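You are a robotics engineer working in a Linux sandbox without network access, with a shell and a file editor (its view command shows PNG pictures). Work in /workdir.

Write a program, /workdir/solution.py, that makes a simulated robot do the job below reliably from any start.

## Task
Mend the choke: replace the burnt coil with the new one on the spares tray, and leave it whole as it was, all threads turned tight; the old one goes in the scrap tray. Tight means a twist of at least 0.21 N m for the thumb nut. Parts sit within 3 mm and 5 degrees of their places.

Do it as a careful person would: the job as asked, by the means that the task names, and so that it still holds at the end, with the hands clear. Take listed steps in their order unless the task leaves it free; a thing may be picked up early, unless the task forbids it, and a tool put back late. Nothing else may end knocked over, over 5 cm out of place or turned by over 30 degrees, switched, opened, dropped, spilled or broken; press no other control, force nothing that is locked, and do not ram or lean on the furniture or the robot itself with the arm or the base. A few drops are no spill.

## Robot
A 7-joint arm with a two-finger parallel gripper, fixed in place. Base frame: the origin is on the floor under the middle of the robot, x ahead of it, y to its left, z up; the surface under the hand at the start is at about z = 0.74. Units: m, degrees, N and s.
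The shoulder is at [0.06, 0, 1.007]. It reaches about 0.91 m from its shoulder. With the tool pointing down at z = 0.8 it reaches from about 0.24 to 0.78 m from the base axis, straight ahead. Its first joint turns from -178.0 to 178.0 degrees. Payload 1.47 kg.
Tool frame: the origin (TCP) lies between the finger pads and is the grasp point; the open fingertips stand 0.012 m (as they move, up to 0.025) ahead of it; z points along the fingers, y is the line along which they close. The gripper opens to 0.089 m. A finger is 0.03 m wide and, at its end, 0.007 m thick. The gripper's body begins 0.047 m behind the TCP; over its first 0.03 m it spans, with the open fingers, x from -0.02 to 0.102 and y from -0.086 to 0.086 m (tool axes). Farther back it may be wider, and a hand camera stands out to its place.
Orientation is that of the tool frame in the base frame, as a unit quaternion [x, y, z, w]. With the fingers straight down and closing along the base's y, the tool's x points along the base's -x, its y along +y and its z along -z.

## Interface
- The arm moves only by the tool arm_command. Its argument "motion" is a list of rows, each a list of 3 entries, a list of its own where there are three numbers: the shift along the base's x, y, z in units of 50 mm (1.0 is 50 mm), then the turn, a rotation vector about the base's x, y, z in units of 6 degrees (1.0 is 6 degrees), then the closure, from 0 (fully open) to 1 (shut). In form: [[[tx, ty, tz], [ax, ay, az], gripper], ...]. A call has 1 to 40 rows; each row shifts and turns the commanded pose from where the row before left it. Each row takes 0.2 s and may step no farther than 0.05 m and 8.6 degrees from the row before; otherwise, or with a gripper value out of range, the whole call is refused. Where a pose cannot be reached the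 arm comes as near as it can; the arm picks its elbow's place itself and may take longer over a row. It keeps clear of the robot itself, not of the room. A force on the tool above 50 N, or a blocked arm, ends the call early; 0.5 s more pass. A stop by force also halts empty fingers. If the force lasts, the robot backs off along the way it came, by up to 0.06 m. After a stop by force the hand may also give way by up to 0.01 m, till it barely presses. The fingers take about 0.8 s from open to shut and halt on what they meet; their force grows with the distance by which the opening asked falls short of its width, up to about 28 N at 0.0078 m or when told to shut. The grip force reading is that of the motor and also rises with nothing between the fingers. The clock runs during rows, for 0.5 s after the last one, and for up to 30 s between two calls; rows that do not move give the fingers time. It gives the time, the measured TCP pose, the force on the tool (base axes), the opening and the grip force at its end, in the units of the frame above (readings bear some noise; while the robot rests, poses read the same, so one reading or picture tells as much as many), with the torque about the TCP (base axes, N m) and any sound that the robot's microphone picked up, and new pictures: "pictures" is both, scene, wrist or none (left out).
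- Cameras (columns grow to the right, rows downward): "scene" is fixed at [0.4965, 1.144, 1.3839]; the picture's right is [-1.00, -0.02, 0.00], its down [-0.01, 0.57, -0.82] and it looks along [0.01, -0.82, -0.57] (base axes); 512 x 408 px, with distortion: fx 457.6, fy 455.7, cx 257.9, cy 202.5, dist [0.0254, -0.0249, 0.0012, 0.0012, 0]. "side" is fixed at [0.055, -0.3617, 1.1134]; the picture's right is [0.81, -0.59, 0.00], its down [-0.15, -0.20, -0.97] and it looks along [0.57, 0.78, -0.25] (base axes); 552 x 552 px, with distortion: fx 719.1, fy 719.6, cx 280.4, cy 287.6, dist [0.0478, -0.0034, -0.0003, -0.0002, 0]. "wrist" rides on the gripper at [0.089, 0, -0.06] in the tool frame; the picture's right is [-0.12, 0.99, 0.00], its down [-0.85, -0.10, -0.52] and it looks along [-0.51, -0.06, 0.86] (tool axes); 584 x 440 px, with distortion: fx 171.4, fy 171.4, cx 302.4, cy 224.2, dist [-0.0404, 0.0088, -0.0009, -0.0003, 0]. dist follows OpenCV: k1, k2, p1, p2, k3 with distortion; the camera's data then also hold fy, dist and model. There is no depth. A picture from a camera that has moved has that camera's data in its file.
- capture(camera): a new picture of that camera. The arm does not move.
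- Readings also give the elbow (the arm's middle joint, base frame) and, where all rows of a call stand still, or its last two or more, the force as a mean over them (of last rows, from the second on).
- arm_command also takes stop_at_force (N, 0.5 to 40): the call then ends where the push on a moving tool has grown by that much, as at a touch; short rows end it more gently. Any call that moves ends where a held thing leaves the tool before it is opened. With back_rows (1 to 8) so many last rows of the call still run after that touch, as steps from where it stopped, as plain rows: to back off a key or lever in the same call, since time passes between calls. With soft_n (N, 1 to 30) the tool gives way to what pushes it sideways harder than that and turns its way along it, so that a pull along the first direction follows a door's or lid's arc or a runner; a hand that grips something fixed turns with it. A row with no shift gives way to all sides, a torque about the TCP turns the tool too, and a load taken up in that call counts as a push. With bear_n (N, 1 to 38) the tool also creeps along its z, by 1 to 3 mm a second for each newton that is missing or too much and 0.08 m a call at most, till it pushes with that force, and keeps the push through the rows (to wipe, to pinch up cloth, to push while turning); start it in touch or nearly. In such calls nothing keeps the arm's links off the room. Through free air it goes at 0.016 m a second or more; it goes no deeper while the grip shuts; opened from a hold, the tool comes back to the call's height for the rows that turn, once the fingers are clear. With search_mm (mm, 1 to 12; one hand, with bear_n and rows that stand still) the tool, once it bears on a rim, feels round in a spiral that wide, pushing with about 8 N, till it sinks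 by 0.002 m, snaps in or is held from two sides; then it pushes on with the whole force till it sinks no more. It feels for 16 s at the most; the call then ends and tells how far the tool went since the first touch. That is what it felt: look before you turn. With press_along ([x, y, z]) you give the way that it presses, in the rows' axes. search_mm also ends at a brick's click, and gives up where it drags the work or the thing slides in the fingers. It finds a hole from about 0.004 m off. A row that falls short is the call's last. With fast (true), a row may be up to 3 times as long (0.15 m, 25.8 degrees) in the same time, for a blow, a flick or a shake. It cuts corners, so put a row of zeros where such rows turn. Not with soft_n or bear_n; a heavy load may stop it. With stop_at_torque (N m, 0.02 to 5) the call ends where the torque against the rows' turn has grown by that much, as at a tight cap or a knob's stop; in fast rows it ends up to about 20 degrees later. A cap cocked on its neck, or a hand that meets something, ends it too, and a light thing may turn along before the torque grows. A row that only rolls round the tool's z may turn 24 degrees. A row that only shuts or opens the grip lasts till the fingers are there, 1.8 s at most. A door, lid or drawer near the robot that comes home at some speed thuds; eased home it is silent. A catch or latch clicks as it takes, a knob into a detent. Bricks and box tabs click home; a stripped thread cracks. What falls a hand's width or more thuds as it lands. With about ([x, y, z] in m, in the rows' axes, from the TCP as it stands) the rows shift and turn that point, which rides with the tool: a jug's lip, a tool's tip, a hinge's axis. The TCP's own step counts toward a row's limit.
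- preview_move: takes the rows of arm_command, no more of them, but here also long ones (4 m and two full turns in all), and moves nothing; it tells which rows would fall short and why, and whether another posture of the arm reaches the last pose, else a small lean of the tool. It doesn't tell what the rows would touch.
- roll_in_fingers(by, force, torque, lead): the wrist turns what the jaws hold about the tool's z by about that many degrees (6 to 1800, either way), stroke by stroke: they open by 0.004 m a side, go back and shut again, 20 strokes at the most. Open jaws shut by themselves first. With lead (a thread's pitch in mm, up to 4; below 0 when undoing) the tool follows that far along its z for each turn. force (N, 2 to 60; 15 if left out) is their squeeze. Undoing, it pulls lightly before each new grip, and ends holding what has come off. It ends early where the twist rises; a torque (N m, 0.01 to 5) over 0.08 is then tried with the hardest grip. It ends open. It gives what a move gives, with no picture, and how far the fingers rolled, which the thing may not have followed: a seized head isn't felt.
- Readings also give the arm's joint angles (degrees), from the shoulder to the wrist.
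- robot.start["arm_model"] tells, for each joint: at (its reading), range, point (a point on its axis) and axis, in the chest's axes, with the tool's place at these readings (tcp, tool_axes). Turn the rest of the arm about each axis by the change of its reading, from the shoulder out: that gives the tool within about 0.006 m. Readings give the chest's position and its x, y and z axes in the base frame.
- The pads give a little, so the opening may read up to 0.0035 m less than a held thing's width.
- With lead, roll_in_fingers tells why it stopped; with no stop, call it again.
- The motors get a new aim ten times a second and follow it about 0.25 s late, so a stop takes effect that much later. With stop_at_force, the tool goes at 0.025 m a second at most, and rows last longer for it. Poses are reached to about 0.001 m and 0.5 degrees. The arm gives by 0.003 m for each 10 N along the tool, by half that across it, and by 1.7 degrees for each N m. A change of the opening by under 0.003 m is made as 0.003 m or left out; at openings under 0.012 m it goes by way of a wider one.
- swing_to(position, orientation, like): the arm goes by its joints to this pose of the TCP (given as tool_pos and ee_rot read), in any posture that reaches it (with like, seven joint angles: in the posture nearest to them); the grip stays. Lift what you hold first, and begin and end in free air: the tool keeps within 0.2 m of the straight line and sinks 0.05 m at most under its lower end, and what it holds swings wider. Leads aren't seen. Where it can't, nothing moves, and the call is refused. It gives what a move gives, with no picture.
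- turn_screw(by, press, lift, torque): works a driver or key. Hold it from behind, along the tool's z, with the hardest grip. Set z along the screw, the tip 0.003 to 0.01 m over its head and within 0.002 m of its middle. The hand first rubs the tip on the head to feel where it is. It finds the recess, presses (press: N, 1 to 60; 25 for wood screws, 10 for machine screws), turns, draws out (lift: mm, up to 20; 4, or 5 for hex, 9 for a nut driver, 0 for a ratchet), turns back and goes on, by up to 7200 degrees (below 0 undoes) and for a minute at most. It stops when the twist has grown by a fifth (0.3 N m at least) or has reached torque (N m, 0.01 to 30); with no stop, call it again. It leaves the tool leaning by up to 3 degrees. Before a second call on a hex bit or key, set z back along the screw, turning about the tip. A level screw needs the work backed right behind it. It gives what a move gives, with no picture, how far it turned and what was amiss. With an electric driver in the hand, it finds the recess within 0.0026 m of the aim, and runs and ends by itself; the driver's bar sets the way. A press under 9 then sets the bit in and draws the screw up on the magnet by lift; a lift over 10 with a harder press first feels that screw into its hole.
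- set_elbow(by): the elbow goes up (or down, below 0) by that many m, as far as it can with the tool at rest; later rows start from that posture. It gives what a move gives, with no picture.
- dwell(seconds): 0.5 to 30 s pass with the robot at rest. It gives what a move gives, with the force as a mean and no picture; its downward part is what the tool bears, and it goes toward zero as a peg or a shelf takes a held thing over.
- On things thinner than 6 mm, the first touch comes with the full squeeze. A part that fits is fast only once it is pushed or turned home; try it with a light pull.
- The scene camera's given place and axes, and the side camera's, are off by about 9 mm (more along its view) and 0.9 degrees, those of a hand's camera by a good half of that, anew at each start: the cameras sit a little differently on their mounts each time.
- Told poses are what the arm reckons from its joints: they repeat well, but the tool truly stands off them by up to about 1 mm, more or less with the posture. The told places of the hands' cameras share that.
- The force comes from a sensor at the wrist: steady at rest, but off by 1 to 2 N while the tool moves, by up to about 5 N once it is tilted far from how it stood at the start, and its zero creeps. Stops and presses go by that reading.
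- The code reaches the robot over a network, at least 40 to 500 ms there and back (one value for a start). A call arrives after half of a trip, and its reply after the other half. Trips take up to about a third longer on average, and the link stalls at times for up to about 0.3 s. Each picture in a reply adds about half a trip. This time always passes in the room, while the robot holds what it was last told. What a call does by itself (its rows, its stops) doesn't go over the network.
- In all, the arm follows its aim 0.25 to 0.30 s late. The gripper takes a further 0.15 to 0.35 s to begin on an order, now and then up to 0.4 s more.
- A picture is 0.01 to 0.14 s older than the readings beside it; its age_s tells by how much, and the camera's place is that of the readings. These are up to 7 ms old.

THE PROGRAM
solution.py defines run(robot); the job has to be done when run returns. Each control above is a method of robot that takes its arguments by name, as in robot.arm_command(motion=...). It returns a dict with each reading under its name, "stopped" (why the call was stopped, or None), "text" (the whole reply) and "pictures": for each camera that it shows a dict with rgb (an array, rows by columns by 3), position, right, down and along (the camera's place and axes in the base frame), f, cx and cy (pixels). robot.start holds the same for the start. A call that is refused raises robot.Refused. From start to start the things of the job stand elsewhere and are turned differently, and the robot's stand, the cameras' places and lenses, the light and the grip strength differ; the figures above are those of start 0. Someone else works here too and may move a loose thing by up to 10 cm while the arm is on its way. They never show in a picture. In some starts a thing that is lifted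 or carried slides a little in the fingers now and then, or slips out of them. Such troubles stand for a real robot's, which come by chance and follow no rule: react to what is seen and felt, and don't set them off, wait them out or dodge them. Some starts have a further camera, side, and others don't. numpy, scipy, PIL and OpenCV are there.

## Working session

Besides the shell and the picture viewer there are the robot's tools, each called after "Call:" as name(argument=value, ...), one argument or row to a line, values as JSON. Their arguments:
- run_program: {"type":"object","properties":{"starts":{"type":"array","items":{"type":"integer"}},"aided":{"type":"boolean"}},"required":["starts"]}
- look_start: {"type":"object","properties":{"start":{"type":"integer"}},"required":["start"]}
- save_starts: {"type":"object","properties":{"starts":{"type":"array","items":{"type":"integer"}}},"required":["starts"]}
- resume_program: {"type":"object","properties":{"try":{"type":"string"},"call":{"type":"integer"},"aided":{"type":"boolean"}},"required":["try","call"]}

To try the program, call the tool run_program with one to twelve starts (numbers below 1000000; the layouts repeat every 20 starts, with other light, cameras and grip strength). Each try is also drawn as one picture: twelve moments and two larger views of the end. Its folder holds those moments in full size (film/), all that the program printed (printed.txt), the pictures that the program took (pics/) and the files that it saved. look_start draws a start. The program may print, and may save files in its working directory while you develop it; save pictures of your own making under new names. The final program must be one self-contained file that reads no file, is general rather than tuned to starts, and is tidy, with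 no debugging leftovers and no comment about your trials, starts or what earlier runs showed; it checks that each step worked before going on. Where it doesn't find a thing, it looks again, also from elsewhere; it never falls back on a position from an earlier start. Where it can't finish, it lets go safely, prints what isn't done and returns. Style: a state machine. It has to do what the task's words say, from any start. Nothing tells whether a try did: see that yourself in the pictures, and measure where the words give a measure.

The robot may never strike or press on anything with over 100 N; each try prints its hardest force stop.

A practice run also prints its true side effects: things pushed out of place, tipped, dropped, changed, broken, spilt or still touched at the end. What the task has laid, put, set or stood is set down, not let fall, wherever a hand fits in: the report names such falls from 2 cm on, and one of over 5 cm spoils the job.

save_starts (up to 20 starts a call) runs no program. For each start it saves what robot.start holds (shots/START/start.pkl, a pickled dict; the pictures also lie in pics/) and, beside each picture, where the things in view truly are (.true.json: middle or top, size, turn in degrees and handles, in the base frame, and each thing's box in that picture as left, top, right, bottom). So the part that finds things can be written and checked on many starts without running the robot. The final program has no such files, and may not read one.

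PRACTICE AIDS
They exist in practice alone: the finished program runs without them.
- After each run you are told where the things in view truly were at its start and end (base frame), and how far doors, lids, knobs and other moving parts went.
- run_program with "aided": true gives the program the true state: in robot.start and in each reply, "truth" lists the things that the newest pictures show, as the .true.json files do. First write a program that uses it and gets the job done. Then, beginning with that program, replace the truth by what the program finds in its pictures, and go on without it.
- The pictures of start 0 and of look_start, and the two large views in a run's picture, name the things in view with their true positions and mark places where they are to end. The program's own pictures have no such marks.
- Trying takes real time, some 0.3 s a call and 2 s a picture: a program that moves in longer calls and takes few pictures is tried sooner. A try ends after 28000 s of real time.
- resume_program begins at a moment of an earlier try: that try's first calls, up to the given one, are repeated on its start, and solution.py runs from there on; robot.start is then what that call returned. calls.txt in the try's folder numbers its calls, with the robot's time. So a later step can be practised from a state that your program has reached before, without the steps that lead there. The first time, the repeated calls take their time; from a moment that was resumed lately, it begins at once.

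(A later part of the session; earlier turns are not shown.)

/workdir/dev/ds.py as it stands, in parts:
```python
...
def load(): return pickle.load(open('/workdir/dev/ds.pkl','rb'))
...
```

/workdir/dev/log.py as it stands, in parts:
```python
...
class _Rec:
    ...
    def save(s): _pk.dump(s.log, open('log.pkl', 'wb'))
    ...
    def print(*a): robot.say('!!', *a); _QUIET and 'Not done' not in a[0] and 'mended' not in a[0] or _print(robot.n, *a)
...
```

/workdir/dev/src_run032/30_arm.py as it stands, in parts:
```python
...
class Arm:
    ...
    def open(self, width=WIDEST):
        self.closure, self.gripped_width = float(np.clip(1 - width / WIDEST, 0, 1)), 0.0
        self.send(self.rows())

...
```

Call:
run_program(
  starts=[2022,3005,3006,3007,3008,3009,3010,3011,3012,3013,3014,3015],
)

```text
start 2022: the program ran to its end; ended at 1201 s after 538 calls; force stops 0; side effects: none; picture: runs/035_start2022/film.png
truly, at the start (base frame, m): choke core middle [0.466, 0.372, 0.801], turned -139.0 degrees; coil middle [0.58, 0.636, 0.774], turned 76.0 degrees; coil middle [0.44, 0.35, 0.799], turned -139.0 degrees; yoke bar middle [0.466, 0.372, 0.834], turned -139.0 degrees; thumb nut middle [0.491, 0.395, 0.85], turned -139.0 degrees; thumb nut middle [0.44, 0.35, 0.85], turned -139.0 degrees; burnt coil middle [0.491, 0.395, 0.799], turned -139.0 degrees; scrap tray top [0.569, -0.006, 0.751], turned -86.0 degrees
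truly, at the end (base frame, m): choke core middle [0.466, 0.372, 0.801], turned -138.0 degrees; coil middle [0.491, 0.394, 0.798], turned -48.0 degrees; coil middle [0.441, 0.35, 0.798], turned -138.0 degrees; yoke bar middle [0.466, 0.372, 0.834], turned -138.0 degrees; thumb nut middle [0.491, 0.394, 0.85], turned 58.0 degrees; thumb nut middle [0.441, 0.35, 0.85], turned 108.0 degrees; burnt coil middle [0.569, -0.005, 0.774], turned -176.0 degrees; scrap tray top [0.569, -0.006, 0.751], turned -86.0 degrees; leaflet middle [0.786, 0.259, 0.883], turned -91.0 degrees; spares tray middle [0.591, 0.655, 0.752], turned -85.0 degrees
FIT_YOKE: a part slipped out of the fingers
The choke is mended.

start 3005: the program ran to its end; ended at 1336 s after 594 calls; force stops 0; side effects: none; picture: runs/035_start3005/film.png
truly, at the start (base frame, m): choke core middle [0.497, 0.228, 0.791], turned -105.0 degrees; coil middle [0.507, 0.262, 0.789], turned -105.0 degrees; coil middle [0.526, 0.626, 0.763], turned 44.0 degrees; yoke bar middle [0.497, 0.228, 0.827], turned -105.0 degrees; thumb nut middle [0.507, 0.262, 0.843], turned -105.0 degrees; thumb nut middle [0.488, 0.193, 0.843], turned -105.0 degrees; burnt coil middle [0.488, 0.193, 0.789], turned -105.0 degrees; scrap tray top [0.574, 0.039, 0.739], turned -87.0 degrees; scrap tray middle [0.574, 0.039, 0.749], turned -87.0 degrees
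truly, at the end (base frame, m): choke core middle [0.497, 0.227, 0.791], turned -105.0 degrees; coil middle [0.507, 0.262, 0.789], turned -105.0 degrees; coil middle [0.488, 0.193, 0.789], turned 75.0 degrees; yoke bar middle [0.498, 0.227, 0.827], turned 74.0 degrees; thumb nut middle [0.507, 0.262, 0.843], turned 54.0 degrees; thumb nut middle [0.488, 0.193, 0.843], turned 8.0 degrees; burnt coil middle [0.575, 0.043, 0.763], turned -177.0 degrees; scrap tray top [0.574, 0.039, 0.739], turned -87.0 degrees; scrap tray middle [0.574, 0.039, 0.749], turned -87.0 degrees
The choke is mended.

start 3006: the program ran to its end; ended at 1364 s after 585 calls; force stops 0; side effects: none; picture: runs/035_start3006/film.png
truly, at the start (base frame, m): choke core middle [0.723, 0.028, 0.798], turned 171.0 degrees; coil middle [0.758, 0.023, 0.796], turned 171.0 degrees; coil middle [0.866, 0.178, 0.769], turned -130.0 degrees; yoke bar middle [0.723, 0.028, 0.833], turned 171.0 degrees; thumb nut middle [0.758, 0.023, 0.85], turned 171.0 degrees; thumb nut middle [0.688, 0.034, 0.85], turned 171.0 degrees; burnt coil middle [0.688, 0.034, 0.796], turned 171.0 degrees; scrap tray top [0.448, -0.239, 0.745], turned -149.0 degrees; scrap tray middle [0.448, -0.239, 0.756], turned -149.0 degrees
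truly, at the end (base frame, m): choke core middle [0.723, 0.028, 0.798], turned 171.0 degrees; coil middle [0.758, 0.023, 0.795], turned 171.0 degrees; coil middle [0.688, 0.034, 0.795], turned -9.0 degrees; yoke bar middle [0.724, 0.028, 0.833], turned 171.0 degrees; thumb nut middle [0.758, 0.023, 0.85], turned -98.0 degrees; thumb nut middle [0.688, 0.034, 0.85], turned -89.0 degrees; burnt coil middle [0.451, -0.24, 0.77], turned 120.0 degrees; scrap tray top [0.448, -0.239, 0.745], turned -149.0 degrees; leaflet middle [0.812, -0.303, 0.881], turned -124.0 degrees; spares tray middle [0.859, 0.171, 0.746], turned -89.0 degrees; scrap tray middle [0.448, -0.239, 0.756], turned -149.0 degrees
SCRAP_BURNT_COIL: a part slipped out of the fingers
FIT_NEW_COIL: a part slipped out of the fingers
The choke is mended.

start 3007: the program ran to its end; ended at 1093 s after 497 calls; force stops 0; side effects: none; picture: runs/035_start3007/film.png
truly, at the start (base frame, m): choke core middle [0.335, -0.414, 0.791], turned -126.0 degrees; coil middle [0.687, -0.376, 0.761], turned 126.0 degrees; coil middle [0.313, -0.445, 0.789], turned -126.0 degrees; yoke bar middle [0.335, -0.414, 0.829], turned -126.0 degrees; thumb nut middle [0.357, -0.384, 0.846], turned -126.0 degrees; thumb nut middle [0.313, -0.445, 0.846], turned -126.0 degrees; burnt coil middle [0.357, -0.384, 0.789], turned -126.0 degrees; scrap tray top [0.067, -0.435, 0.735], turned 170.0 degrees
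truly, at the end (base frame, m): choke core middle [0.334, -0.414, 0.791], turned -126.0 degrees; coil middle [0.355, -0.383, 0.789], turned 54.0 degrees; coil middle [0.312, -0.444, 0.789], turned -126.0 degrees; yoke bar middle [0.334, -0.413, 0.829], turned -126.0 degrees; thumb nut middle [0.356, -0.383, 0.846], turned -76.0 degrees; thumb nut middle [0.312, -0.444, 0.846], turned -49.0 degrees; burnt coil middle [0.066, -0.435, 0.761], turned -100.0 degrees; scrap tray top [0.067, -0.435, 0.735], turned 170.0 degrees; leaflet middle [0.362, -0.626, 0.866], turned -169.0 degrees; scrap tray middle [0.067, -0.435, 0.744], turned 170.0 degrees
The choke is mended.

start 3008: the program ran to its end; ended at 1023 s after 494 calls; force stops 0; side effects: none; picture: runs/035_start3008/film.png
truly, at the start (base frame, m): choke core middle [0.521, 0.445, 0.796], turned -145.0 degrees; coil middle [0.552, 0.466, 0.794], turned -145.0 degrees; coil middle [0.488, 0.613, 0.766], turned -77.0 degrees; yoke bar middle [0.521, 0.445, 0.834], turned -145.0 degrees; thumb nut middle [0.552, 0.466, 0.852], turned -145.0 degrees; thumb nut middle [0.49, 0.423, 0.852], turned -145.0 degrees; burnt coil middle [0.49, 0.423, 0.794], turned -145.0 degrees; scrap tray top [0.561, -0.035, 0.74], turned -84.0 degrees
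truly, at the end (base frame, m): choke core middle [0.521, 0.444, 0.796], turned -145.0 degrees; coil middle [0.552, 0.466, 0.794], turned -145.0 degrees; coil middle [0.49, 0.423, 0.794], turned -55.0 degrees; yoke bar middle [0.522, 0.445, 0.834], turned -145.0 degrees; thumb nut middle [0.552, 0.466, 0.852], turned 25.0 degrees; thumb nut middle [0.49, 0.423, 0.852], turned 20.0 degrees; burnt coil middle [0.561, -0.036, 0.766], turned -174.0 degrees; scrap tray top [0.561, -0.035, 0.74], turned -84.0 degrees; leaflet middle [0.775, 0.437, 0.859], turned -90.0 degrees; spares tray middle [0.476, 0.604, 0.741], turned -100.0 degrees
The choke is mended.

start 3009: the program ran to its end; ended at 1154 s after 468 calls; force stops 0; side effects: none; picture: runs/035_start3009/film.png
truly, at the start (base frame, m): choke core middle [0.297, 0.47, 0.798], turned -54.0 degrees; coil middle [0.275, 0.5, 0.796], turned -54.0 degrees; coil middle [-0.009, 0.653, 0.768], turned 118.0 degrees; yoke bar middle [0.297, 0.47, 0.834], turned -54.0 degrees; thumb nut middle [0.275, 0.5, 0.852], turned -54.0 degrees; thumb nut middle [0.318, 0.44, 0.852], turned -54.0 degrees; burnt coil middle [0.319, 0.44, 0.796], turned -54.0 degrees; scrap tray top [0.49, 0.248, 0.744], turned -36.0 degrees; spares tray middle [-0.024, 0.671, 0.744], turned -44.0 degrees
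truly, at the end (base frame, m): choke core middle [0.297, 0.47, 0.798], turned -54.0 degrees; coil middle [0.275, 0.499, 0.795], turned -54.0 degrees; coil middle [0.318, 0.44, 0.795], turned 126.0 degrees; yoke bar middle [0.296, 0.47, 0.834], turned -54.0 degrees; thumb nut middle [0.275, 0.499, 0.852], turned -11.0 degrees; thumb nut middle [0.318, 0.44, 0.852], turned -10.0 degrees; burnt coil middle [0.492, 0.248, 0.769], turned -127.0 degrees; scrap tray top [0.49, 0.248, 0.744], turned -36.0 degrees; leaflet middle [0.502, 0.663, 0.863], turned -39.0 degrees; scrap tray middle [0.49, 0.248, 0.754], turned -36.0 degrees
The choke is mended.

start 3010: the program ran to its end; ended at 916 s after 481 calls; force stops 0; side effects: none; picture: runs/035_start3010/film.png
truly, at the start (base frame, m): choke core middle [0.518, 0.36, 0.797], turned -63.0 degrees; coil middle [0.501, 0.392, 0.795], turned -63.0 degrees; coil middle [0.576, 0.583, 0.768], turned -164.0 degrees; yoke bar middle [0.518, 0.36, 0.833], turned -63.0 degrees; thumb nut middle [0.501, 0.391, 0.849], turned -63.0 degrees; thumb nut middle [0.534, 0.328, 0.849], turned -63.0 degrees; burnt coil middle [0.534, 0.328, 0.795], turned -63.0 degrees; scrap tray top [0.491, 0.017, 0.744], turned -80.0 degrees; scrap tray middle [0.491, 0.017, 0.754], turned -80.0 degrees
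truly, at the end (base frame, m): choke core middle [0.517, 0.36, 0.797], turned -63.0 degrees; coil middle [0.501, 0.391, 0.795], turned -63.0 degrees; coil middle [0.534, 0.328, 0.795], turned -63.0 degrees; yoke bar middle [0.517, 0.359, 0.833], turned -63.0 degrees; thumb nut middle [0.501, 0.391, 0.849], turned -117.0 degrees; thumb nut middle [0.534, 0.328, 0.849], turned -110.0 degrees; burnt coil middle [0.492, 0.017, 0.768], turned -170.0 degrees; scrap tray top [0.491, 0.017, 0.744], turned -80.0 degrees; leaflet middle [0.773, 0.319, 0.863], turned -86.0 degrees; spares tray middle [0.589, 0.572, 0.745], turned -87.0 degrees; scrap tray middle [0.491, 0.017, 0.754], turned -80.0 degrees
The choke is mended.

start 3011: the program ran to its end; ended at 1168 s after 578 calls; force stops 0; side effects: none; picture: runs/035_start3011/film.png
truly, at the start (base frame, m): choke core middle [0.574, 0.325, 0.79], turned -91.0 degrees; coil middle [0.574, 0.358, 0.788], turned -91.0 degrees; coil middle [0.486, 0.514, 0.764], turned -151.0 degrees; yoke bar middle [0.574, 0.325, 0.822], turned -91.0 degrees; thumb nut middle [0.574, 0.358, 0.837], turned -91.0 degrees; thumb nut middle [0.573, 0.293, 0.837], turned -91.0 degrees; burnt coil middle [0.573, 0.293, 0.788], turned -91.0 degrees; scrap tray top [0.412, 0.169, 0.742], turned -10.0 degrees; scrap tray middle [0.412, 0.169, 0.753], turned -10.0 degrees
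truly, at the end (base frame, m): choke core middle [0.574, 0.325, 0.79], turned -92.0 degrees; coil middle [0.575, 0.358, 0.788], turned -92.0 degrees; coil middle [0.573, 0.293, 0.788], turned -92.0 degrees; yoke bar middle [0.575, 0.325, 0.822], turned -92.0 degrees; thumb nut middle [0.575, 0.358, 0.837], turned 142.0 degrees; thumb nut middle [0.573, 0.293, 0.837], turned 139.0 degrees; burnt coil middle [0.411, 0.17, 0.764], turned 170.0 degrees; scrap tray top [0.412, 0.169, 0.742], turned -10.0 degrees; scrap tray middle [0.412, 0.169, 0.753], turned -10.0 degrees; spares tray middle [0.486, 0.514, 0.743], turned -89.0 degrees; leaflet middle [0.803, 0.263, 0.867], turned -84.0 degrees
FIT_YOKE: the fingers did not shut squarely on the yoke
The choke is mended.

start 3012: the program ran to its end; ended at 974 s after 489 calls; force stops 0; side effects: none; picture: runs/035_start3012/film.png
truly, at the start (base frame, m): choke core middle [0.319, 0.534, 0.8], turned -8.0 degrees; coil middle [0.285, 0.539, 0.798], turned -8.0 degrees; coil middle [0.118, 0.658, 0.773], turned 17.0 degrees; yoke bar middle [0.319, 0.534, 0.834], turned -8.0 degrees; thumb nut middle [0.285, 0.539, 0.85], turned -8.0 degrees; thumb nut middle [0.353, 0.529, 0.85], turned -8.0 degrees; burnt coil middle [0.353, 0.529, 0.798], turned -8.0 degrees; scrap tray top [0.393, 0.382, 0.749], turned 88.0 degrees
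truly, at the end (base frame, m): choke core middle [0.319, 0.534, 0.8], turned -8.0 degrees; coil middle [0.285, 0.538, 0.798], turned -8.0 degrees; coil middle [0.353, 0.529, 0.798], turned -98.0 degrees; yoke bar middle [0.319, 0.533, 0.834], turned -8.0 degrees; thumb nut middle [0.285, 0.538, 0.85], turned 21.0 degrees; thumb nut middle [0.353, 0.529, 0.85], turned -17.0 degrees; burnt coil middle [0.394, 0.382, 0.772], turned 88.0 degrees; scrap tray top [0.393, 0.382, 0.749], turned 88.0 degrees; scrap tray middle [0.393, 0.382, 0.758], turned 88.0 degrees; leaflet middle [0.564, 0.667, 0.878], turned -39.0 degrees; spares tray middle [0.101, 0.657, 0.751], turned -59.0 degrees
The choke is mended.

start 3013: the program ran to its end; ended at 1211 s after 547 calls; force stops 0; side effects: none; picture: runs/035_start3013/film.png
truly, at the start (base frame, m): choke core middle [0.536, 0.383, 0.801], turned -75.0 degrees; coil middle [0.527, 0.416, 0.799], turned -75.0 degrees; coil middle [0.442, 0.748, 0.774], turned 128.0 degrees; yoke bar middle [0.536, 0.383, 0.835], turned -75.0 degrees; thumb nut middle [0.527, 0.416, 0.851], turned -75.0 degrees; thumb nut middle [0.545, 0.351, 0.851], turned -75.0 degrees; burnt coil middle [0.545, 0.35, 0.799], turned -75.0 degrees; scrap tray top [0.623, 0.12, 0.752], turned -85.0 degrees
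truly, at the end (base frame, m): choke core middle [0.536, 0.383, 0.801], turned -75.0 degrees; coil middle [0.527, 0.416, 0.799], turned -75.0 degrees; coil middle [0.545, 0.351, 0.799], turned -75.0 degrees; yoke bar middle [0.536, 0.384, 0.835], turned -75.0 degrees; thumb nut middle [0.527, 0.416, 0.851], turned -4.0 degrees; thumb nut middle [0.545, 0.351, 0.851], turned 31.0 degrees; burnt coil middle [0.624, 0.119, 0.775], turned -174.0 degrees; scrap tray top [0.623, 0.12, 0.752], turned -85.0 degrees; leaflet middle [0.832, 0.317, 0.889], turned -97.0 degrees; scrap tray middle [0.623, 0.12, 0.762], turned -85.0 degrees
FIT_NEW_COIL: the fingers did not shut squarely on the new coil
The choke is mended.

start 3014: the program ran to its end; ended at 1056 s after 533 calls; force stops 0; side effects: none; picture: runs/035_start3014/film.png
truly, at the start (base frame, m): choke core middle [0.521, 0.433, 0.804], turned -154.0 degrees; coil middle [0.514, 0.647, 0.776], turned -178.0 degrees; coil middle [0.49, 0.418, 0.802], turned -154.0 degrees; yoke bar middle [0.521, 0.433, 0.839], turned -154.0 degrees; thumb nut middle [0.553, 0.449, 0.855], turned -154.0 degrees; thumb nut middle [0.49, 0.418, 0.855], turned -154.0 degrees; burnt coil middle [0.553, 0.449, 0.802], turned -154.0 degrees; scrap tray top [0.5, 0.129, 0.752], turned -109.0 degrees; scrap tray middle [0.5, 0.129, 0.762], turned -109.0 degrees
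truly, at the end (base frame, m): choke core middle [0.521, 0.433, 0.804], turned -154.0 degrees; coil middle [0.552, 0.449, 0.802], turned 26.0 degrees; coil middle [0.49, 0.418, 0.802], turned -154.0 degrees; yoke bar middle [0.521, 0.434, 0.839], turned -154.0 degrees; thumb nut middle [0.553, 0.449, 0.855], turned -125.0 degrees; thumb nut middle [0.49, 0.418, 0.855], turned -123.0 degrees; burnt coil middle [0.499, 0.13, 0.776], turned 162.0 degrees; scrap tray top [0.5, 0.129, 0.752], turned -109.0 degrees; leaflet middle [0.809, 0.366, 0.891], turned -96.0 degrees; spares tray middle [0.505, 0.64, 0.753], turned -82.0 degrees; scrap tray middle [0.5, 0.129, 0.762], turned -109.0 degrees
The choke is mended.

start 3015: the program ran to its end; ended at 1037 s after 518 calls; force stops 0; side effects: none; picture: runs/035_start3015/film.png
truly, at the start (base frame, m): choke core middle [0.355, 0.432, 0.808], turned -114.0 degrees; coil middle [0.444, 0.768, 0.778], turned 51.0 degrees; coil middle [0.341, 0.398, 0.805], turned -114.0 degrees; yoke bar middle [0.355, 0.432, 0.844], turned -114.0 degrees; thumb nut middle [0.37, 0.465, 0.861], turned -114.0 degrees; thumb nut middle [0.341, 0.399, 0.861], turned -114.0 degrees; burnt coil middle [0.37, 0.465, 0.805], turned -114.0 degrees; scrap tray top [0.435, 0.16, 0.754], turned -98.0 degrees; scrap tray middle [0.435, 0.16, 0.764], turned -98.0 degrees; leaflet middle [0.719, 0.374, 0.886], turned -82.0 degrees
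truly, at the end (base frame, m): choke core middle [0.355, 0.432, 0.808], turned -114.0 degrees; coil middle [0.37, 0.465, 0.805], turned 66.0 degrees; coil middle [0.341, 0.399, 0.805], turned -114.0 degrees; yoke bar middle [0.356, 0.431, 0.844], turned -114.0 degrees; thumb nut middle [0.37, 0.465, 0.861], turned 47.0 degrees; thumb nut middle [0.341, 0.399, 0.861], turned 119.0 degrees; burnt coil middle [0.438, 0.162, 0.779], turned 171.0 degrees; scrap tray top [0.435, 0.16, 0.754], turned -98.0 degrees; scrap tray middle [0.435, 0.16, 0.764], turned -98.0 degrees
FIT_NEW_COIL: a part slipped out of the fingers
The choke is mended.
```

```bash
cd /workdir && cp -r src dev/src_run035 && cat > dev/t30.py <<'E'
import sys,json,glob
for d in ('035_start3011','035_start3013'):
    fs=sorted(glob.glob('/workdir/runs/'+d+'/pics/*_wrist.json'),key=lambda f:int(f.split('/')[-1].split('_')[0]))
    print(d,' '.join('%s(%.2f,%.2f,%.2f)'%(f.split('/')[-1].split('_')[0],*json.load(open(f))['position']) for f in fs[20:]))
E
python dev/t30.py
```

```text
035_start3011 257(0.45,0.16,0.96) 259(0.61,0.32,0.96) 261(0.52,0.53,0.96) 265(0.54,0.54,0.90) 282(0.35,0.54,0.96) 284(0.61,0.32,0.96) 287(0.35,0.54,0.96) 292(0.34,0.57,0.90) 318(0.61,0.32,0.96) 321(0.41,0.42,0.96) 326(0.36,0.47,0.87) 335(0.61,0.32,0.96) 338(0.41,0.42,0.96) 340(0.41,0.42,1.05) 342(0.41,0.39,0.96) 344(0.36,0.44,1.07) 346(0.37,0.32,0.96) 351(0.34,0.38,0.86) 386(0.61,0.32,0.96) 388(0.46,0.37,0.96) 393(0.48,0.38,0.88) 491(0.61,0.32,0.96) 493(0.61,0.17,0.96) 497(0.64,0.18,0.88) 628(0.45,0.16,0.96) 630(0.45,0.16,0.96) 632(0.61,0.32,0.96)
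035_start3013 248(0.67,0.13,0.98) 250(0.58,0.40,0.98) 252(0.44,0.74,1.00) 258(0.44,0.75,0.97) 281(0.46,0.46,0.97) 283(0.58,0.40,0.97) 285(0.46,0.46,0.98) 289(0.48,0.48,0.91) 297(0.58,0.40,0.98) 299(0.46,0.46,0.98) 301(0.43,0.38,0.98) 305(0.46,0.31,0.92) 334(0.58,0.40,0.98) 336(0.68,0.27,0.98) 341(0.63,0.33,0.89) 368(0.58,0.40,0.98) 370(0.48,0.56,0.98) 374(0.50,0.57,0.89) 485(0.58,0.40,0.97) 487(0.49,0.33,0.98) 491(0.52,0.31,0.89) 598(0.66,0.13,0.98) 600(0.66,0.13,0.98) 602(0.58,0.40,0.98)
```

Call:
run_program(
  starts=[3016,3017,3018,3019,3020,3021,3022,3023,3024,3026,3027,3031],
)

```text
start 3016: the program ran to its end; ended at 1048 s after 513 calls; force stops 0; side effects: none; picture: runs/036_start3016/film.png
truly, at the start (base frame, m): choke core middle [0.548, 0.413, 0.797], turned -151.0 degrees; coil middle [0.543, 0.649, 0.768], turned 22.0 degrees; coil middle [0.516, 0.396, 0.794], turned -151.0 degrees; yoke bar middle [0.548, 0.413, 0.833], turned -151.0 degrees; thumb nut middle [0.58, 0.431, 0.85], turned -151.0 degrees; thumb nut middle [0.517, 0.396, 0.85], turned -151.0 degrees; burnt coil middle [0.58, 0.431, 0.794], turned -151.0 degrees; scrap tray top [0.614, 0.042, 0.743], turned -98.0 degrees; scrap tray middle [0.614, 0.042, 0.754], turned -98.0 degrees
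truly, at the end (base frame, m): choke core middle [0.548, 0.413, 0.797], turned -151.0 degrees; coil middle [0.58, 0.431, 0.794], turned 29.0 degrees; coil middle [0.517, 0.396, 0.794], turned -151.0 degrees; yoke bar middle [0.547, 0.413, 0.833], turned -151.0 degrees; thumb nut middle [0.58, 0.431, 0.85], turned -46.0 degrees; thumb nut middle [0.517, 0.396, 0.85], turned 4.0 degrees; burnt coil middle [0.604, 0.044, 0.768], turned 172.0 degrees; scrap tray top [0.614, 0.042, 0.743], turned -98.0 degrees; leaflet middle [0.782, 0.374, 0.876], turned -88.0 degrees; spares tray middle [0.52, 0.654, 0.744], turned -88.0 degrees; scrap tray middle [0.614, 0.042, 0.754], turned -98.0 degrees
REMOVE_NUTS: a part slipped out of the fingers
FIT_NEW_COIL: a part slipped out of the fingers
The choke is mended.

start 3017: the program ran to its end; ended at 1047 s after 544 calls; force stops 0; side effects: none; picture: runs/036_start3017/film.png
truly, at the start (base frame, m): choke core middle [0.507, 0.315, 0.801], turned -55.0 degrees; coil middle [0.583, 0.651, 0.774], turned -165.0 degrees; coil middle [0.527, 0.287, 0.799], turned -55.0 degrees; yoke bar middle [0.507, 0.315, 0.836], turned -55.0 degrees; thumb nut middle [0.487, 0.343, 0.852], turned -55.0 degrees; thumb nut middle [0.526, 0.288, 0.852], turned -55.0 degrees; burnt coil middle [0.487, 0.343, 0.799], turned -55.0 degrees; scrap tray top [0.482, 0.082, 0.751], turned -89.0 degrees; scrap tray middle [0.482, 0.082, 0.762], turned -89.0 degrees
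truly, at the end (base frame, m): choke core middle [0.507, 0.315, 0.801], turned -55.0 degrees; coil middle [0.487, 0.343, 0.799], turned -55.0 degrees; coil middle [0.527, 0.288, 0.799], turned -55.0 degrees; yoke bar middle [0.507, 0.315, 0.836], turned 126.0 degrees; thumb nut middle [0.487, 0.343, 0.852], turned -177.0 degrees; thumb nut middle [0.526, 0.287, 0.852], turned 5.0 degrees; burnt coil middle [0.482, 0.083, 0.774], turned -180.0 degrees; scrap tray top [0.482, 0.082, 0.751], turned -89.0 degrees; scrap tray middle [0.482, 0.082, 0.762], turned -89.0 degrees
FIT_NUTS: a part slipped out of the fingers
The choke is mended.

start 3018: the program ran to its end; ended at 917 s after 456 calls; force stops 0; side effects: none; picture: runs/036_start3018/film.png
truly, at the start (base frame, m): choke core middle [0.479, 0.483, 0.794], turned -52.0 degrees; coil middle [0.489, 0.68, 0.765], turned 114.0 degrees; coil middle [0.501, 0.454, 0.792], turned -52.0 degrees; yoke bar middle [0.479, 0.483, 0.831], turned -52.0 degrees; thumb nut middle [0.457, 0.512, 0.848], turned -52.0 degrees; thumb nut middle [0.501, 0.454, 0.848], turned -52.0 degrees; burnt coil middle [0.457, 0.512, 0.792], turned -52.0 degrees; scrap tray top [0.406, 0.28, 0.741], turned 105.0 degrees; scrap tray middle [0.406, 0.28, 0.751], turned 105.0 degrees
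truly, at the end (base frame, m): choke core middle [0.479, 0.483, 0.794], turned -52.0 degrees; coil middle [0.456, 0.511, 0.792], turned -142.0 degrees; coil middle [0.501, 0.454, 0.792], turned -52.0 degrees; yoke bar middle [0.479, 0.482, 0.831], turned -51.0 degrees; thumb nut middle [0.456, 0.511, 0.848], turned 65.0 degrees; thumb nut middle [0.501, 0.454, 0.848], turned 85.0 degrees; burnt coil middle [0.407, 0.28, 0.765], turned -165.0 degrees; scrap tray top [0.406, 0.28, 0.741], turned 105.0 degrees; scrap tray middle [0.406, 0.28, 0.751], turned 105.0 degrees; spares tray middle [0.496, 0.69, 0.742], turned -80.0 degrees; leaflet middle [0.791, 0.33, 0.875], turned -84.0 degrees
The choke is mended.

start 3019: the program ran to its end; ended at 1352 s after 654 calls; force stops 0; side effects: none; picture: runs/036_start3019/film.png
truly, at the start (base frame, m): choke core middle [0.286, 0.513, 0.8], turned -43.0 degrees; coil middle [0.26, 0.537, 0.797], turned -43.0 degrees; coil middle [0.02, 0.688, 0.771], turned 6.0 degrees; yoke bar middle [0.286, 0.513, 0.835], turned -43.0 degrees; thumb nut middle [0.26, 0.537, 0.852], turned -43.0 degrees; thumb nut middle [0.312, 0.489, 0.852], turned -43.0 degrees; burnt coil middle [0.313, 0.489, 0.797], turned -43.0 degrees; scrap tray top [0.558, 0.194, 0.747], turned -40.0 degrees
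truly, at the end (base frame, m): choke core middle [0.287, 0.513, 0.8], turned -43.0 degrees; coil middle [0.261, 0.537, 0.797], turned -43.0 degrees; coil middle [0.312, 0.488, 0.797], turned 47.0 degrees; yoke bar middle [0.285, 0.513, 0.835], turned -43.0 degrees; thumb nut middle [0.261, 0.537, 0.852], turned -19.0 degrees; thumb nut middle [0.313, 0.488, 0.852], turned 40.0 degrees; burnt coil middle [0.557, 0.191, 0.771], turned -131.0 degrees; scrap tray top [0.558, 0.194, 0.747], turned -40.0 degrees; leaflet middle [0.574, 0.556, 0.879], turned -52.0 degrees; spares tray middle [0.04, 0.691, 0.748], turned -41.0 degrees
REMOVE_NUTS: a part slipped out of the fingers
FIT_NUTS: a part slipped out of the fingers
The choke is mended.

start 3020: the program ran to its end; ended at 864 s after 439 calls; force stops 0; side effects: none; picture: runs/036_start3020/film.png
truly, at the start (base frame, m): choke core middle [0.608, 0.352, 0.799], turned -33.0 degrees; coil middle [0.577, 0.372, 0.797], turned -33.0 degrees; coil middle [0.493, 0.652, 0.77], turned 68.0 degrees; yoke bar middle [0.608, 0.352, 0.836], turned -33.0 degrees; thumb nut middle [0.577, 0.372, 0.854], turned -33.0 degrees; thumb nut middle [0.639, 0.332, 0.854], turned -33.0 degrees; burnt coil middle [0.639, 0.331, 0.797], turned -33.0 degrees; scrap tray top [0.566, 0.101, 0.744], turned -90.0 degrees; scrap tray middle [0.566, 0.101, 0.753], turned -90.0 degrees
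truly, at the end (base frame, m): choke core middle [0.608, 0.352, 0.799], turned -33.0 degrees; coil middle [0.577, 0.372, 0.797], turned -33.0 degrees; coil middle [0.639, 0.331, 0.797], turned -33.0 degrees; yoke bar middle [0.608, 0.352, 0.836], turned -33.0 degrees; thumb nut middle [0.577, 0.372, 0.854], turned 125.0 degrees; thumb nut middle [0.639, 0.331, 0.854], turned -89.0 degrees; burnt coil middle [0.568, 0.103, 0.769], turned 0.0 degrees; scrap tray top [0.566, 0.101, 0.744], turned -90.0 degrees; scrap tray middle [0.566, 0.101, 0.753], turned -90.0 degrees; leaflet middle [0.91, 0.314, 0.873], turned -106.0 degrees
The choke is mended.

start 3021: the program ran to its end; ended at 875 s after 439 calls; force stops 0; side effects: none; picture: runs/036_start3021/film.png
truly, at the start (base frame, m): choke core middle [0.453, 0.541, 0.793], turned -156.0 degrees; coil middle [0.417, 0.762, 0.763], turned 136.0 degrees; coil middle [0.419, 0.526, 0.791], turned -156.0 degrees; yoke bar middle [0.454, 0.541, 0.83], turned -156.0 degrees; thumb nut middle [0.488, 0.557, 0.848], turned -156.0 degrees; thumb nut middle [0.419, 0.526, 0.848], turned -156.0 degrees; burnt coil middle [0.488, 0.557, 0.791], turned -156.0 degrees; scrap tray top [0.359, 0.345, 0.737], turned -165.0 degrees; leaflet middle [0.675, 0.299, 0.87], turned -98.0 degrees; scrap tray middle [0.359, 0.345, 0.747], turned -165.0 degrees
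truly, at the end (base frame, m): choke core middle [0.454, 0.541, 0.793], turned -156.0 degrees; coil middle [0.488, 0.556, 0.79], turned 114.0 degrees; coil middle [0.419, 0.526, 0.79], turned -156.0 degrees; yoke bar middle [0.453, 0.541, 0.83], turned -156.0 degrees; thumb nut middle [0.488, 0.556, 0.848], turned -122.0 degrees; thumb nut middle [0.419, 0.526, 0.848], turned -122.0 degrees; burnt coil middle [0.36, 0.344, 0.763], turned -166.0 degrees; scrap tray top [0.359, 0.345, 0.737], turned -165.0 degrees; scrap tray middle [0.359, 0.345, 0.747], turned -165.0 degrees; leaflet middle [0.675, 0.299, 0.87], turned -98.0 degrees; spares tray middle [0.414, 0.778, 0.738], turned -90.0 degrees
The choke is mended.

start 3022: the program ran to its end; ended at 1084 s after 528 calls; force stops 0; side effects: none; picture: runs/036_start3022/film.png
truly, at the start (base frame, m): choke core middle [0.466, 0.372, 0.801], turned -139.0 degrees; coil middle [0.58, 0.636, 0.774], turned 76.0 degrees; coil middle [0.44, 0.35, 0.799], turned -139.0 degrees; yoke bar middle [0.466, 0.372, 0.834], turned -139.0 degrees; thumb nut middle [0.491, 0.395, 0.85], turned -139.0 degrees; thumb nut middle [0.44, 0.35, 0.85], turned -139.0 degrees; burnt coil middle [0.491, 0.395, 0.799], turned -139.0 degrees; scrap tray top [0.569, -0.006, 0.751], turned -86.0 degrees
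truly, at the end (base frame, m): choke core middle [0.466, 0.372, 0.801], turned -139.0 degrees; coil middle [0.491, 0.394, 0.798], turned -49.0 degrees; coil middle [0.44, 0.35, 0.798], turned -139.0 degrees; yoke bar middle [0.466, 0.373, 0.834], turned -139.0 degrees; thumb nut middle [0.491, 0.395, 0.85], turned 51.0 degrees; thumb nut middle [0.44, 0.35, 0.85], turned 114.0 degrees; burnt coil middle [0.57, -0.006, 0.774], turned -176.0 degrees; scrap tray top [0.569, -0.006, 0.751], turned -86.0 degrees; leaflet middle [0.786, 0.259, 0.883], turned -91.0 degrees; spares tray middle [0.591, 0.655, 0.752], turned -85.0 degrees
The choke is mended.

start 3023: the program ran to its end; ended at 1170 s after 509 calls; force stops 0; side effects: none; picture: runs/036_start3023/film.png
truly, at the start (base frame, m): choke core middle [0.657, -0.032, 0.796], turned -111.0 degrees; coil middle [0.67, 0.0, 0.794], turned -111.0 degrees; coil middle [0.872, 0.109, 0.769], turned -133.0 degrees; yoke bar middle [0.657, -0.032, 0.83], turned -111.0 degrees; thumb nut middle [0.67, 0.0, 0.846], turned -111.0 degrees; thumb nut middle [0.645, -0.063, 0.846], turned -111.0 degrees; burnt coil middle [0.645, -0.064, 0.794], turned -111.0 degrees; scrap tray top [0.35, -0.37, 0.746], turned -131.0 degrees; leaflet middle [0.706, -0.282, 0.875], turned -133.0 degrees; scrap tray middle [0.35, -0.37, 0.757], turned -131.0 degrees
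truly, at the end (base frame, m): choke core middle [0.657, -0.032, 0.796], turned -111.0 degrees; coil middle [0.67, 0.0, 0.794], turned -111.0 degrees; coil middle [0.646, -0.064, 0.794], turned -111.0 degrees; yoke bar middle [0.658, -0.031, 0.83], turned 69.0 degrees; thumb nut middle [0.67, 0.0, 0.846], turned 166.0 degrees; thumb nut middle [0.645, -0.063, 0.846], turned -142.0 degrees; burnt coil middle [0.351, -0.37, 0.769], turned 140.0 degrees; scrap tray top [0.35, -0.37, 0.746], turned -131.0 degrees; leaflet middle [0.706, -0.282, 0.875], turned -133.0 degrees; spares tray middle [0.876, 0.087, 0.747], turned -155.0 degrees
FIT_YOKE: the fingers did not shut squarely on the yoke
FIT_YOKE: the hand did not get to its place
The choke is mended.

start 3024: the program ran to its end; ended at 1014 s after 526 calls; force stops 0; side effects: none; picture: runs/036_start3024/film.png
truly, at the start (base frame, m): choke core middle [0.435, 0.394, 0.8], turned -95.0 degrees; coil middle [0.439, 0.43, 0.798], turned -95.0 degrees; coil middle [0.46, 0.634, 0.772], turned -61.0 degrees; yoke bar middle [0.435, 0.394, 0.836], turned -95.0 degrees; thumb nut middle [0.439, 0.429, 0.852], turned -95.0 degrees; thumb nut middle [0.432, 0.359, 0.852], turned -95.0 degrees; burnt coil middle [0.432, 0.358, 0.798], turned -95.0 degrees; scrap tray top [0.413, 0.074, 0.747], turned -101.0 degrees; leaflet middle [0.729, 0.314, 0.886], turned -84.0 degrees
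truly, at the end (base frame, m): choke core middle [0.435, 0.394, 0.8], turned -95.0 degrees; coil middle [0.438, 0.429, 0.798], turned -95.0 degrees; coil middle [0.432, 0.359, 0.798], turned -5.0 degrees; yoke bar middle [0.434, 0.393, 0.835], turned -95.0 degrees; thumb nut middle [0.438, 0.429, 0.852], turned -9.0 degrees; thumb nut middle [0.432, 0.359, 0.852], turned 6.0 degrees; burnt coil middle [0.414, 0.073, 0.771], turned 168.0 degrees; scrap tray top [0.413, 0.074, 0.747], turned -101.0 degrees; spares tray middle [0.473, 0.629, 0.749], turned -81.0 degrees; leaflet middle [0.729, 0.314, 0.886], turned -84.0 degrees; scrap tray middle [0.413, 0.074, 0.757], turned -101.0 degrees
The choke is mended.

start 3026: the program ran to its end; ended at 1008 s after 515 calls; force stops 0; side effects: none; picture: runs/036_start3026/film.png
truly, at the start (base frame, m): choke core middle [0.723, 0.028, 0.798], turned 171.0 degrees; coil middle [0.758, 0.023, 0.796], turned 171.0 degrees; coil middle [0.866, 0.178, 0.769], turned -130.0 degrees; yoke bar middle [0.723, 0.028, 0.833], turned 171.0 degrees; thumb nut middle [0.758, 0.023, 0.85], turned 171.0 degrees; thumb nut middle [0.688, 0.034, 0.85], turned 171.0 degrees; burnt coil middle [0.688, 0.034, 0.796], turned 171.0 degrees; scrap tray top [0.448, -0.239, 0.745], turned -149.0 degrees; scrap tray middle [0.448, -0.239, 0.756], turned -149.0 degrees
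truly, at the end (base frame, m): choke core middle [0.723, 0.029, 0.798], turned 170.0 degrees; coil middle [0.758, 0.024, 0.795], turned 170.0 degrees; coil middle [0.688, 0.036, 0.795], turned 170.0 degrees; yoke bar middle [0.723, 0.03, 0.833], turned 170.0 degrees; thumb nut middle [0.758, 0.024, 0.85], turned -99.0 degrees; thumb nut middle [0.688, 0.035, 0.85], turned -92.0 degrees; burnt coil middle [0.45, -0.238, 0.77], turned 121.0 degrees; scrap tray top [0.448, -0.239, 0.745], turned -149.0 degrees; leaflet middle [0.812, -0.303, 0.881], turned -124.0 degrees; spares tray middle [0.859, 0.171, 0.746], turned -89.0 degrees; scrap tray middle [0.448, -0.239, 0.756], turned -149.0 degrees
The choke is mended.

start 3027: the program ran to its end; ended at 1168 s after 494 calls; force stops 0; side effects: none; picture: runs/036_start3027/film.png
truly, at the start (base frame, m): choke core middle [0.335, -0.414, 0.791], turned -126.0 degrees; coil middle [0.687, -0.376, 0.761], turned 126.0 degrees; coil middle [0.313, -0.445, 0.789], turned -126.0 degrees; yoke bar middle [0.335, -0.414, 0.829], turned -126.0 degrees; thumb nut middle [0.357, -0.384, 0.846], turned -126.0 degrees; thumb nut middle [0.313, -0.445, 0.846], turned -126.0 degrees; burnt coil middle [0.357, -0.384, 0.789], turned -126.0 degrees; scrap tray top [0.067, -0.435, 0.735], turned 170.0 degrees; scrap tray middle [0.067, -0.435, 0.744], turned 170.0 degrees; leaflet middle [0.362, -0.626, 0.866], turned -169.0 degrees
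truly, at the end (base frame, m): choke core middle [0.335, -0.414, 0.791], turned -126.0 degrees; coil middle [0.357, -0.384, 0.789], turned 54.0 degrees; coil middle [0.313, -0.445, 0.789], turned -126.0 degrees; yoke bar middle [0.335, -0.415, 0.829], turned -126.0 degrees; thumb nut middle [0.357, -0.384, 0.846], turned -68.0 degrees; thumb nut middle [0.313, -0.445, 0.846], turned -48.0 degrees; burnt coil middle [0.068, -0.436, 0.761], turned -99.0 degrees; scrap tray top [0.067, -0.435, 0.735], turned 170.0 degrees; leaflet middle [0.362, -0.626, 0.866], turned -169.0 degrees; scrap tray middle [0.067, -0.435, 0.744], turned 170.0 degrees
The choke is mended.

start 3031: the program ran to its end; ended at 1150 s after 502 calls; force stops 0; side effects: none; picture: runs/036_start3031/film.png
truly, at the start (base frame, m): choke core middle [0.574, 0.326, 0.79], turned -91.0 degrees; coil middle [0.574, 0.358, 0.788], turned -91.0 degrees; coil middle [0.486, 0.514, 0.764], turned -151.0 degrees; yoke bar middle [0.574, 0.326, 0.822], turned -91.0 degrees; thumb nut middle [0.574, 0.358, 0.837], turned -91.0 degrees; thumb nut middle [0.573, 0.293, 0.837], turned -91.0 degrees; burnt coil middle [0.573, 0.293, 0.788], turned -91.0 degrees; scrap tray top [0.412, 0.169, 0.742], turned -10.0 degrees; scrap tray middle [0.412, 0.169, 0.753], turned -10.0 degrees; spares tray middle [0.486, 0.514, 0.743], turned -89.0 degrees
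truly, at the end (base frame, m): choke core middle [0.573, 0.326, 0.79], turned -91.0 degrees; coil middle [0.574, 0.358, 0.788], turned -91.0 degrees; coil middle [0.573, 0.293, 0.788], turned -91.0 degrees; yoke bar middle [0.573, 0.326, 0.822], turned -92.0 degrees; thumb nut middle [0.574, 0.358, 0.837], turned 143.0 degrees; thumb nut middle [0.573, 0.293, 0.837], turned 142.0 degrees; burnt coil middle [0.409, 0.17, 0.764], turned 169.0 degrees; scrap tray top [0.412, 0.169, 0.742], turned -10.0 degrees; scrap tray middle [0.412, 0.169, 0.753], turned -10.0 degrees; spares tray middle [0.486, 0.514, 0.743], turned -89.0 degrees; leaflet middle [0.803, 0.263, 0.867], turned -84.0 degrees
The choke is mended.
```

```bash
cd /workdir && python - <<'E'
import json,glob
from PIL import Image,ImageDraw
fs=sorted(glob.glob('runs/036_start3023/pics/*_wrist.json'),key=lambda f:int(f.split('/')[-1].split('_')[0]))
n=[f.split('/')[-1].split('_')[0] for f in fs]
sel=n[-19:-9]; print(sel)
L=[('035_start3011',x) for x in ('321','326','338','346','351')]+[('035_start3013',x) for x in ('285','289','299','301','305')]+[('036_start3023',x) for x in sel]
W=Image.new('RGB',(292*5,220*4))
for i,(d,x) in enumerate(L):
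    im=Image.open(f'runs/{d}/pics/{x}_wrist.png').resize((292,220)); ImageDraw.Draw(im).text((4,4),d[-4:]+' '+x,fill=(255,255,0)); W.paste(im,(292*(i%5),220*(i//5)))
W.save('/tmp/m.png')
E
cmp solution.py runs/036_start3031/solution.py && echo same
```

```text
['301', '303', '308', '317', '319', '321', '326', '331', '333', '337']
same
```

View /tmp/m.png

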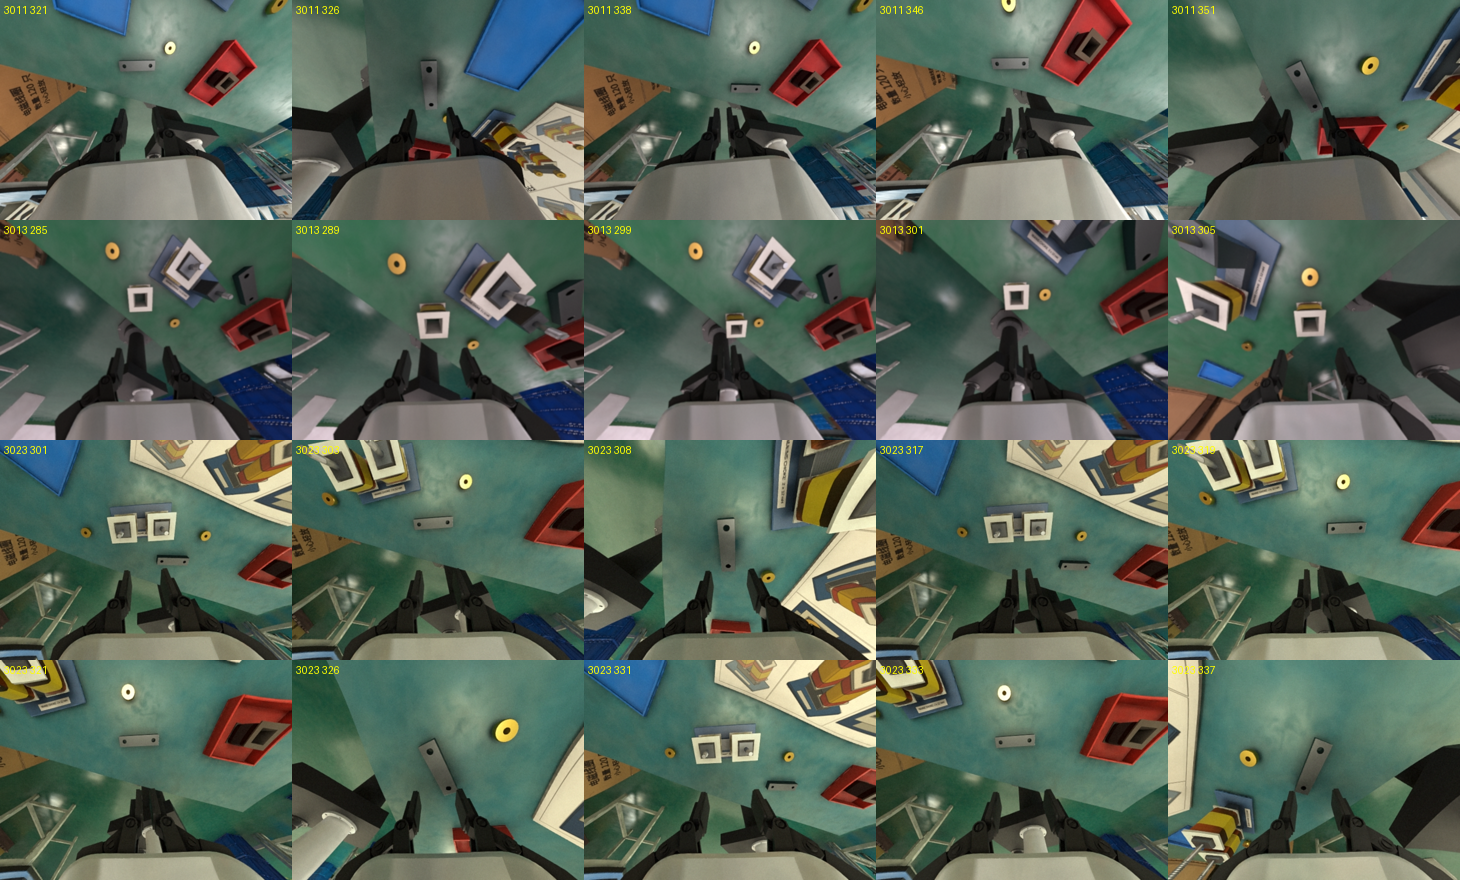

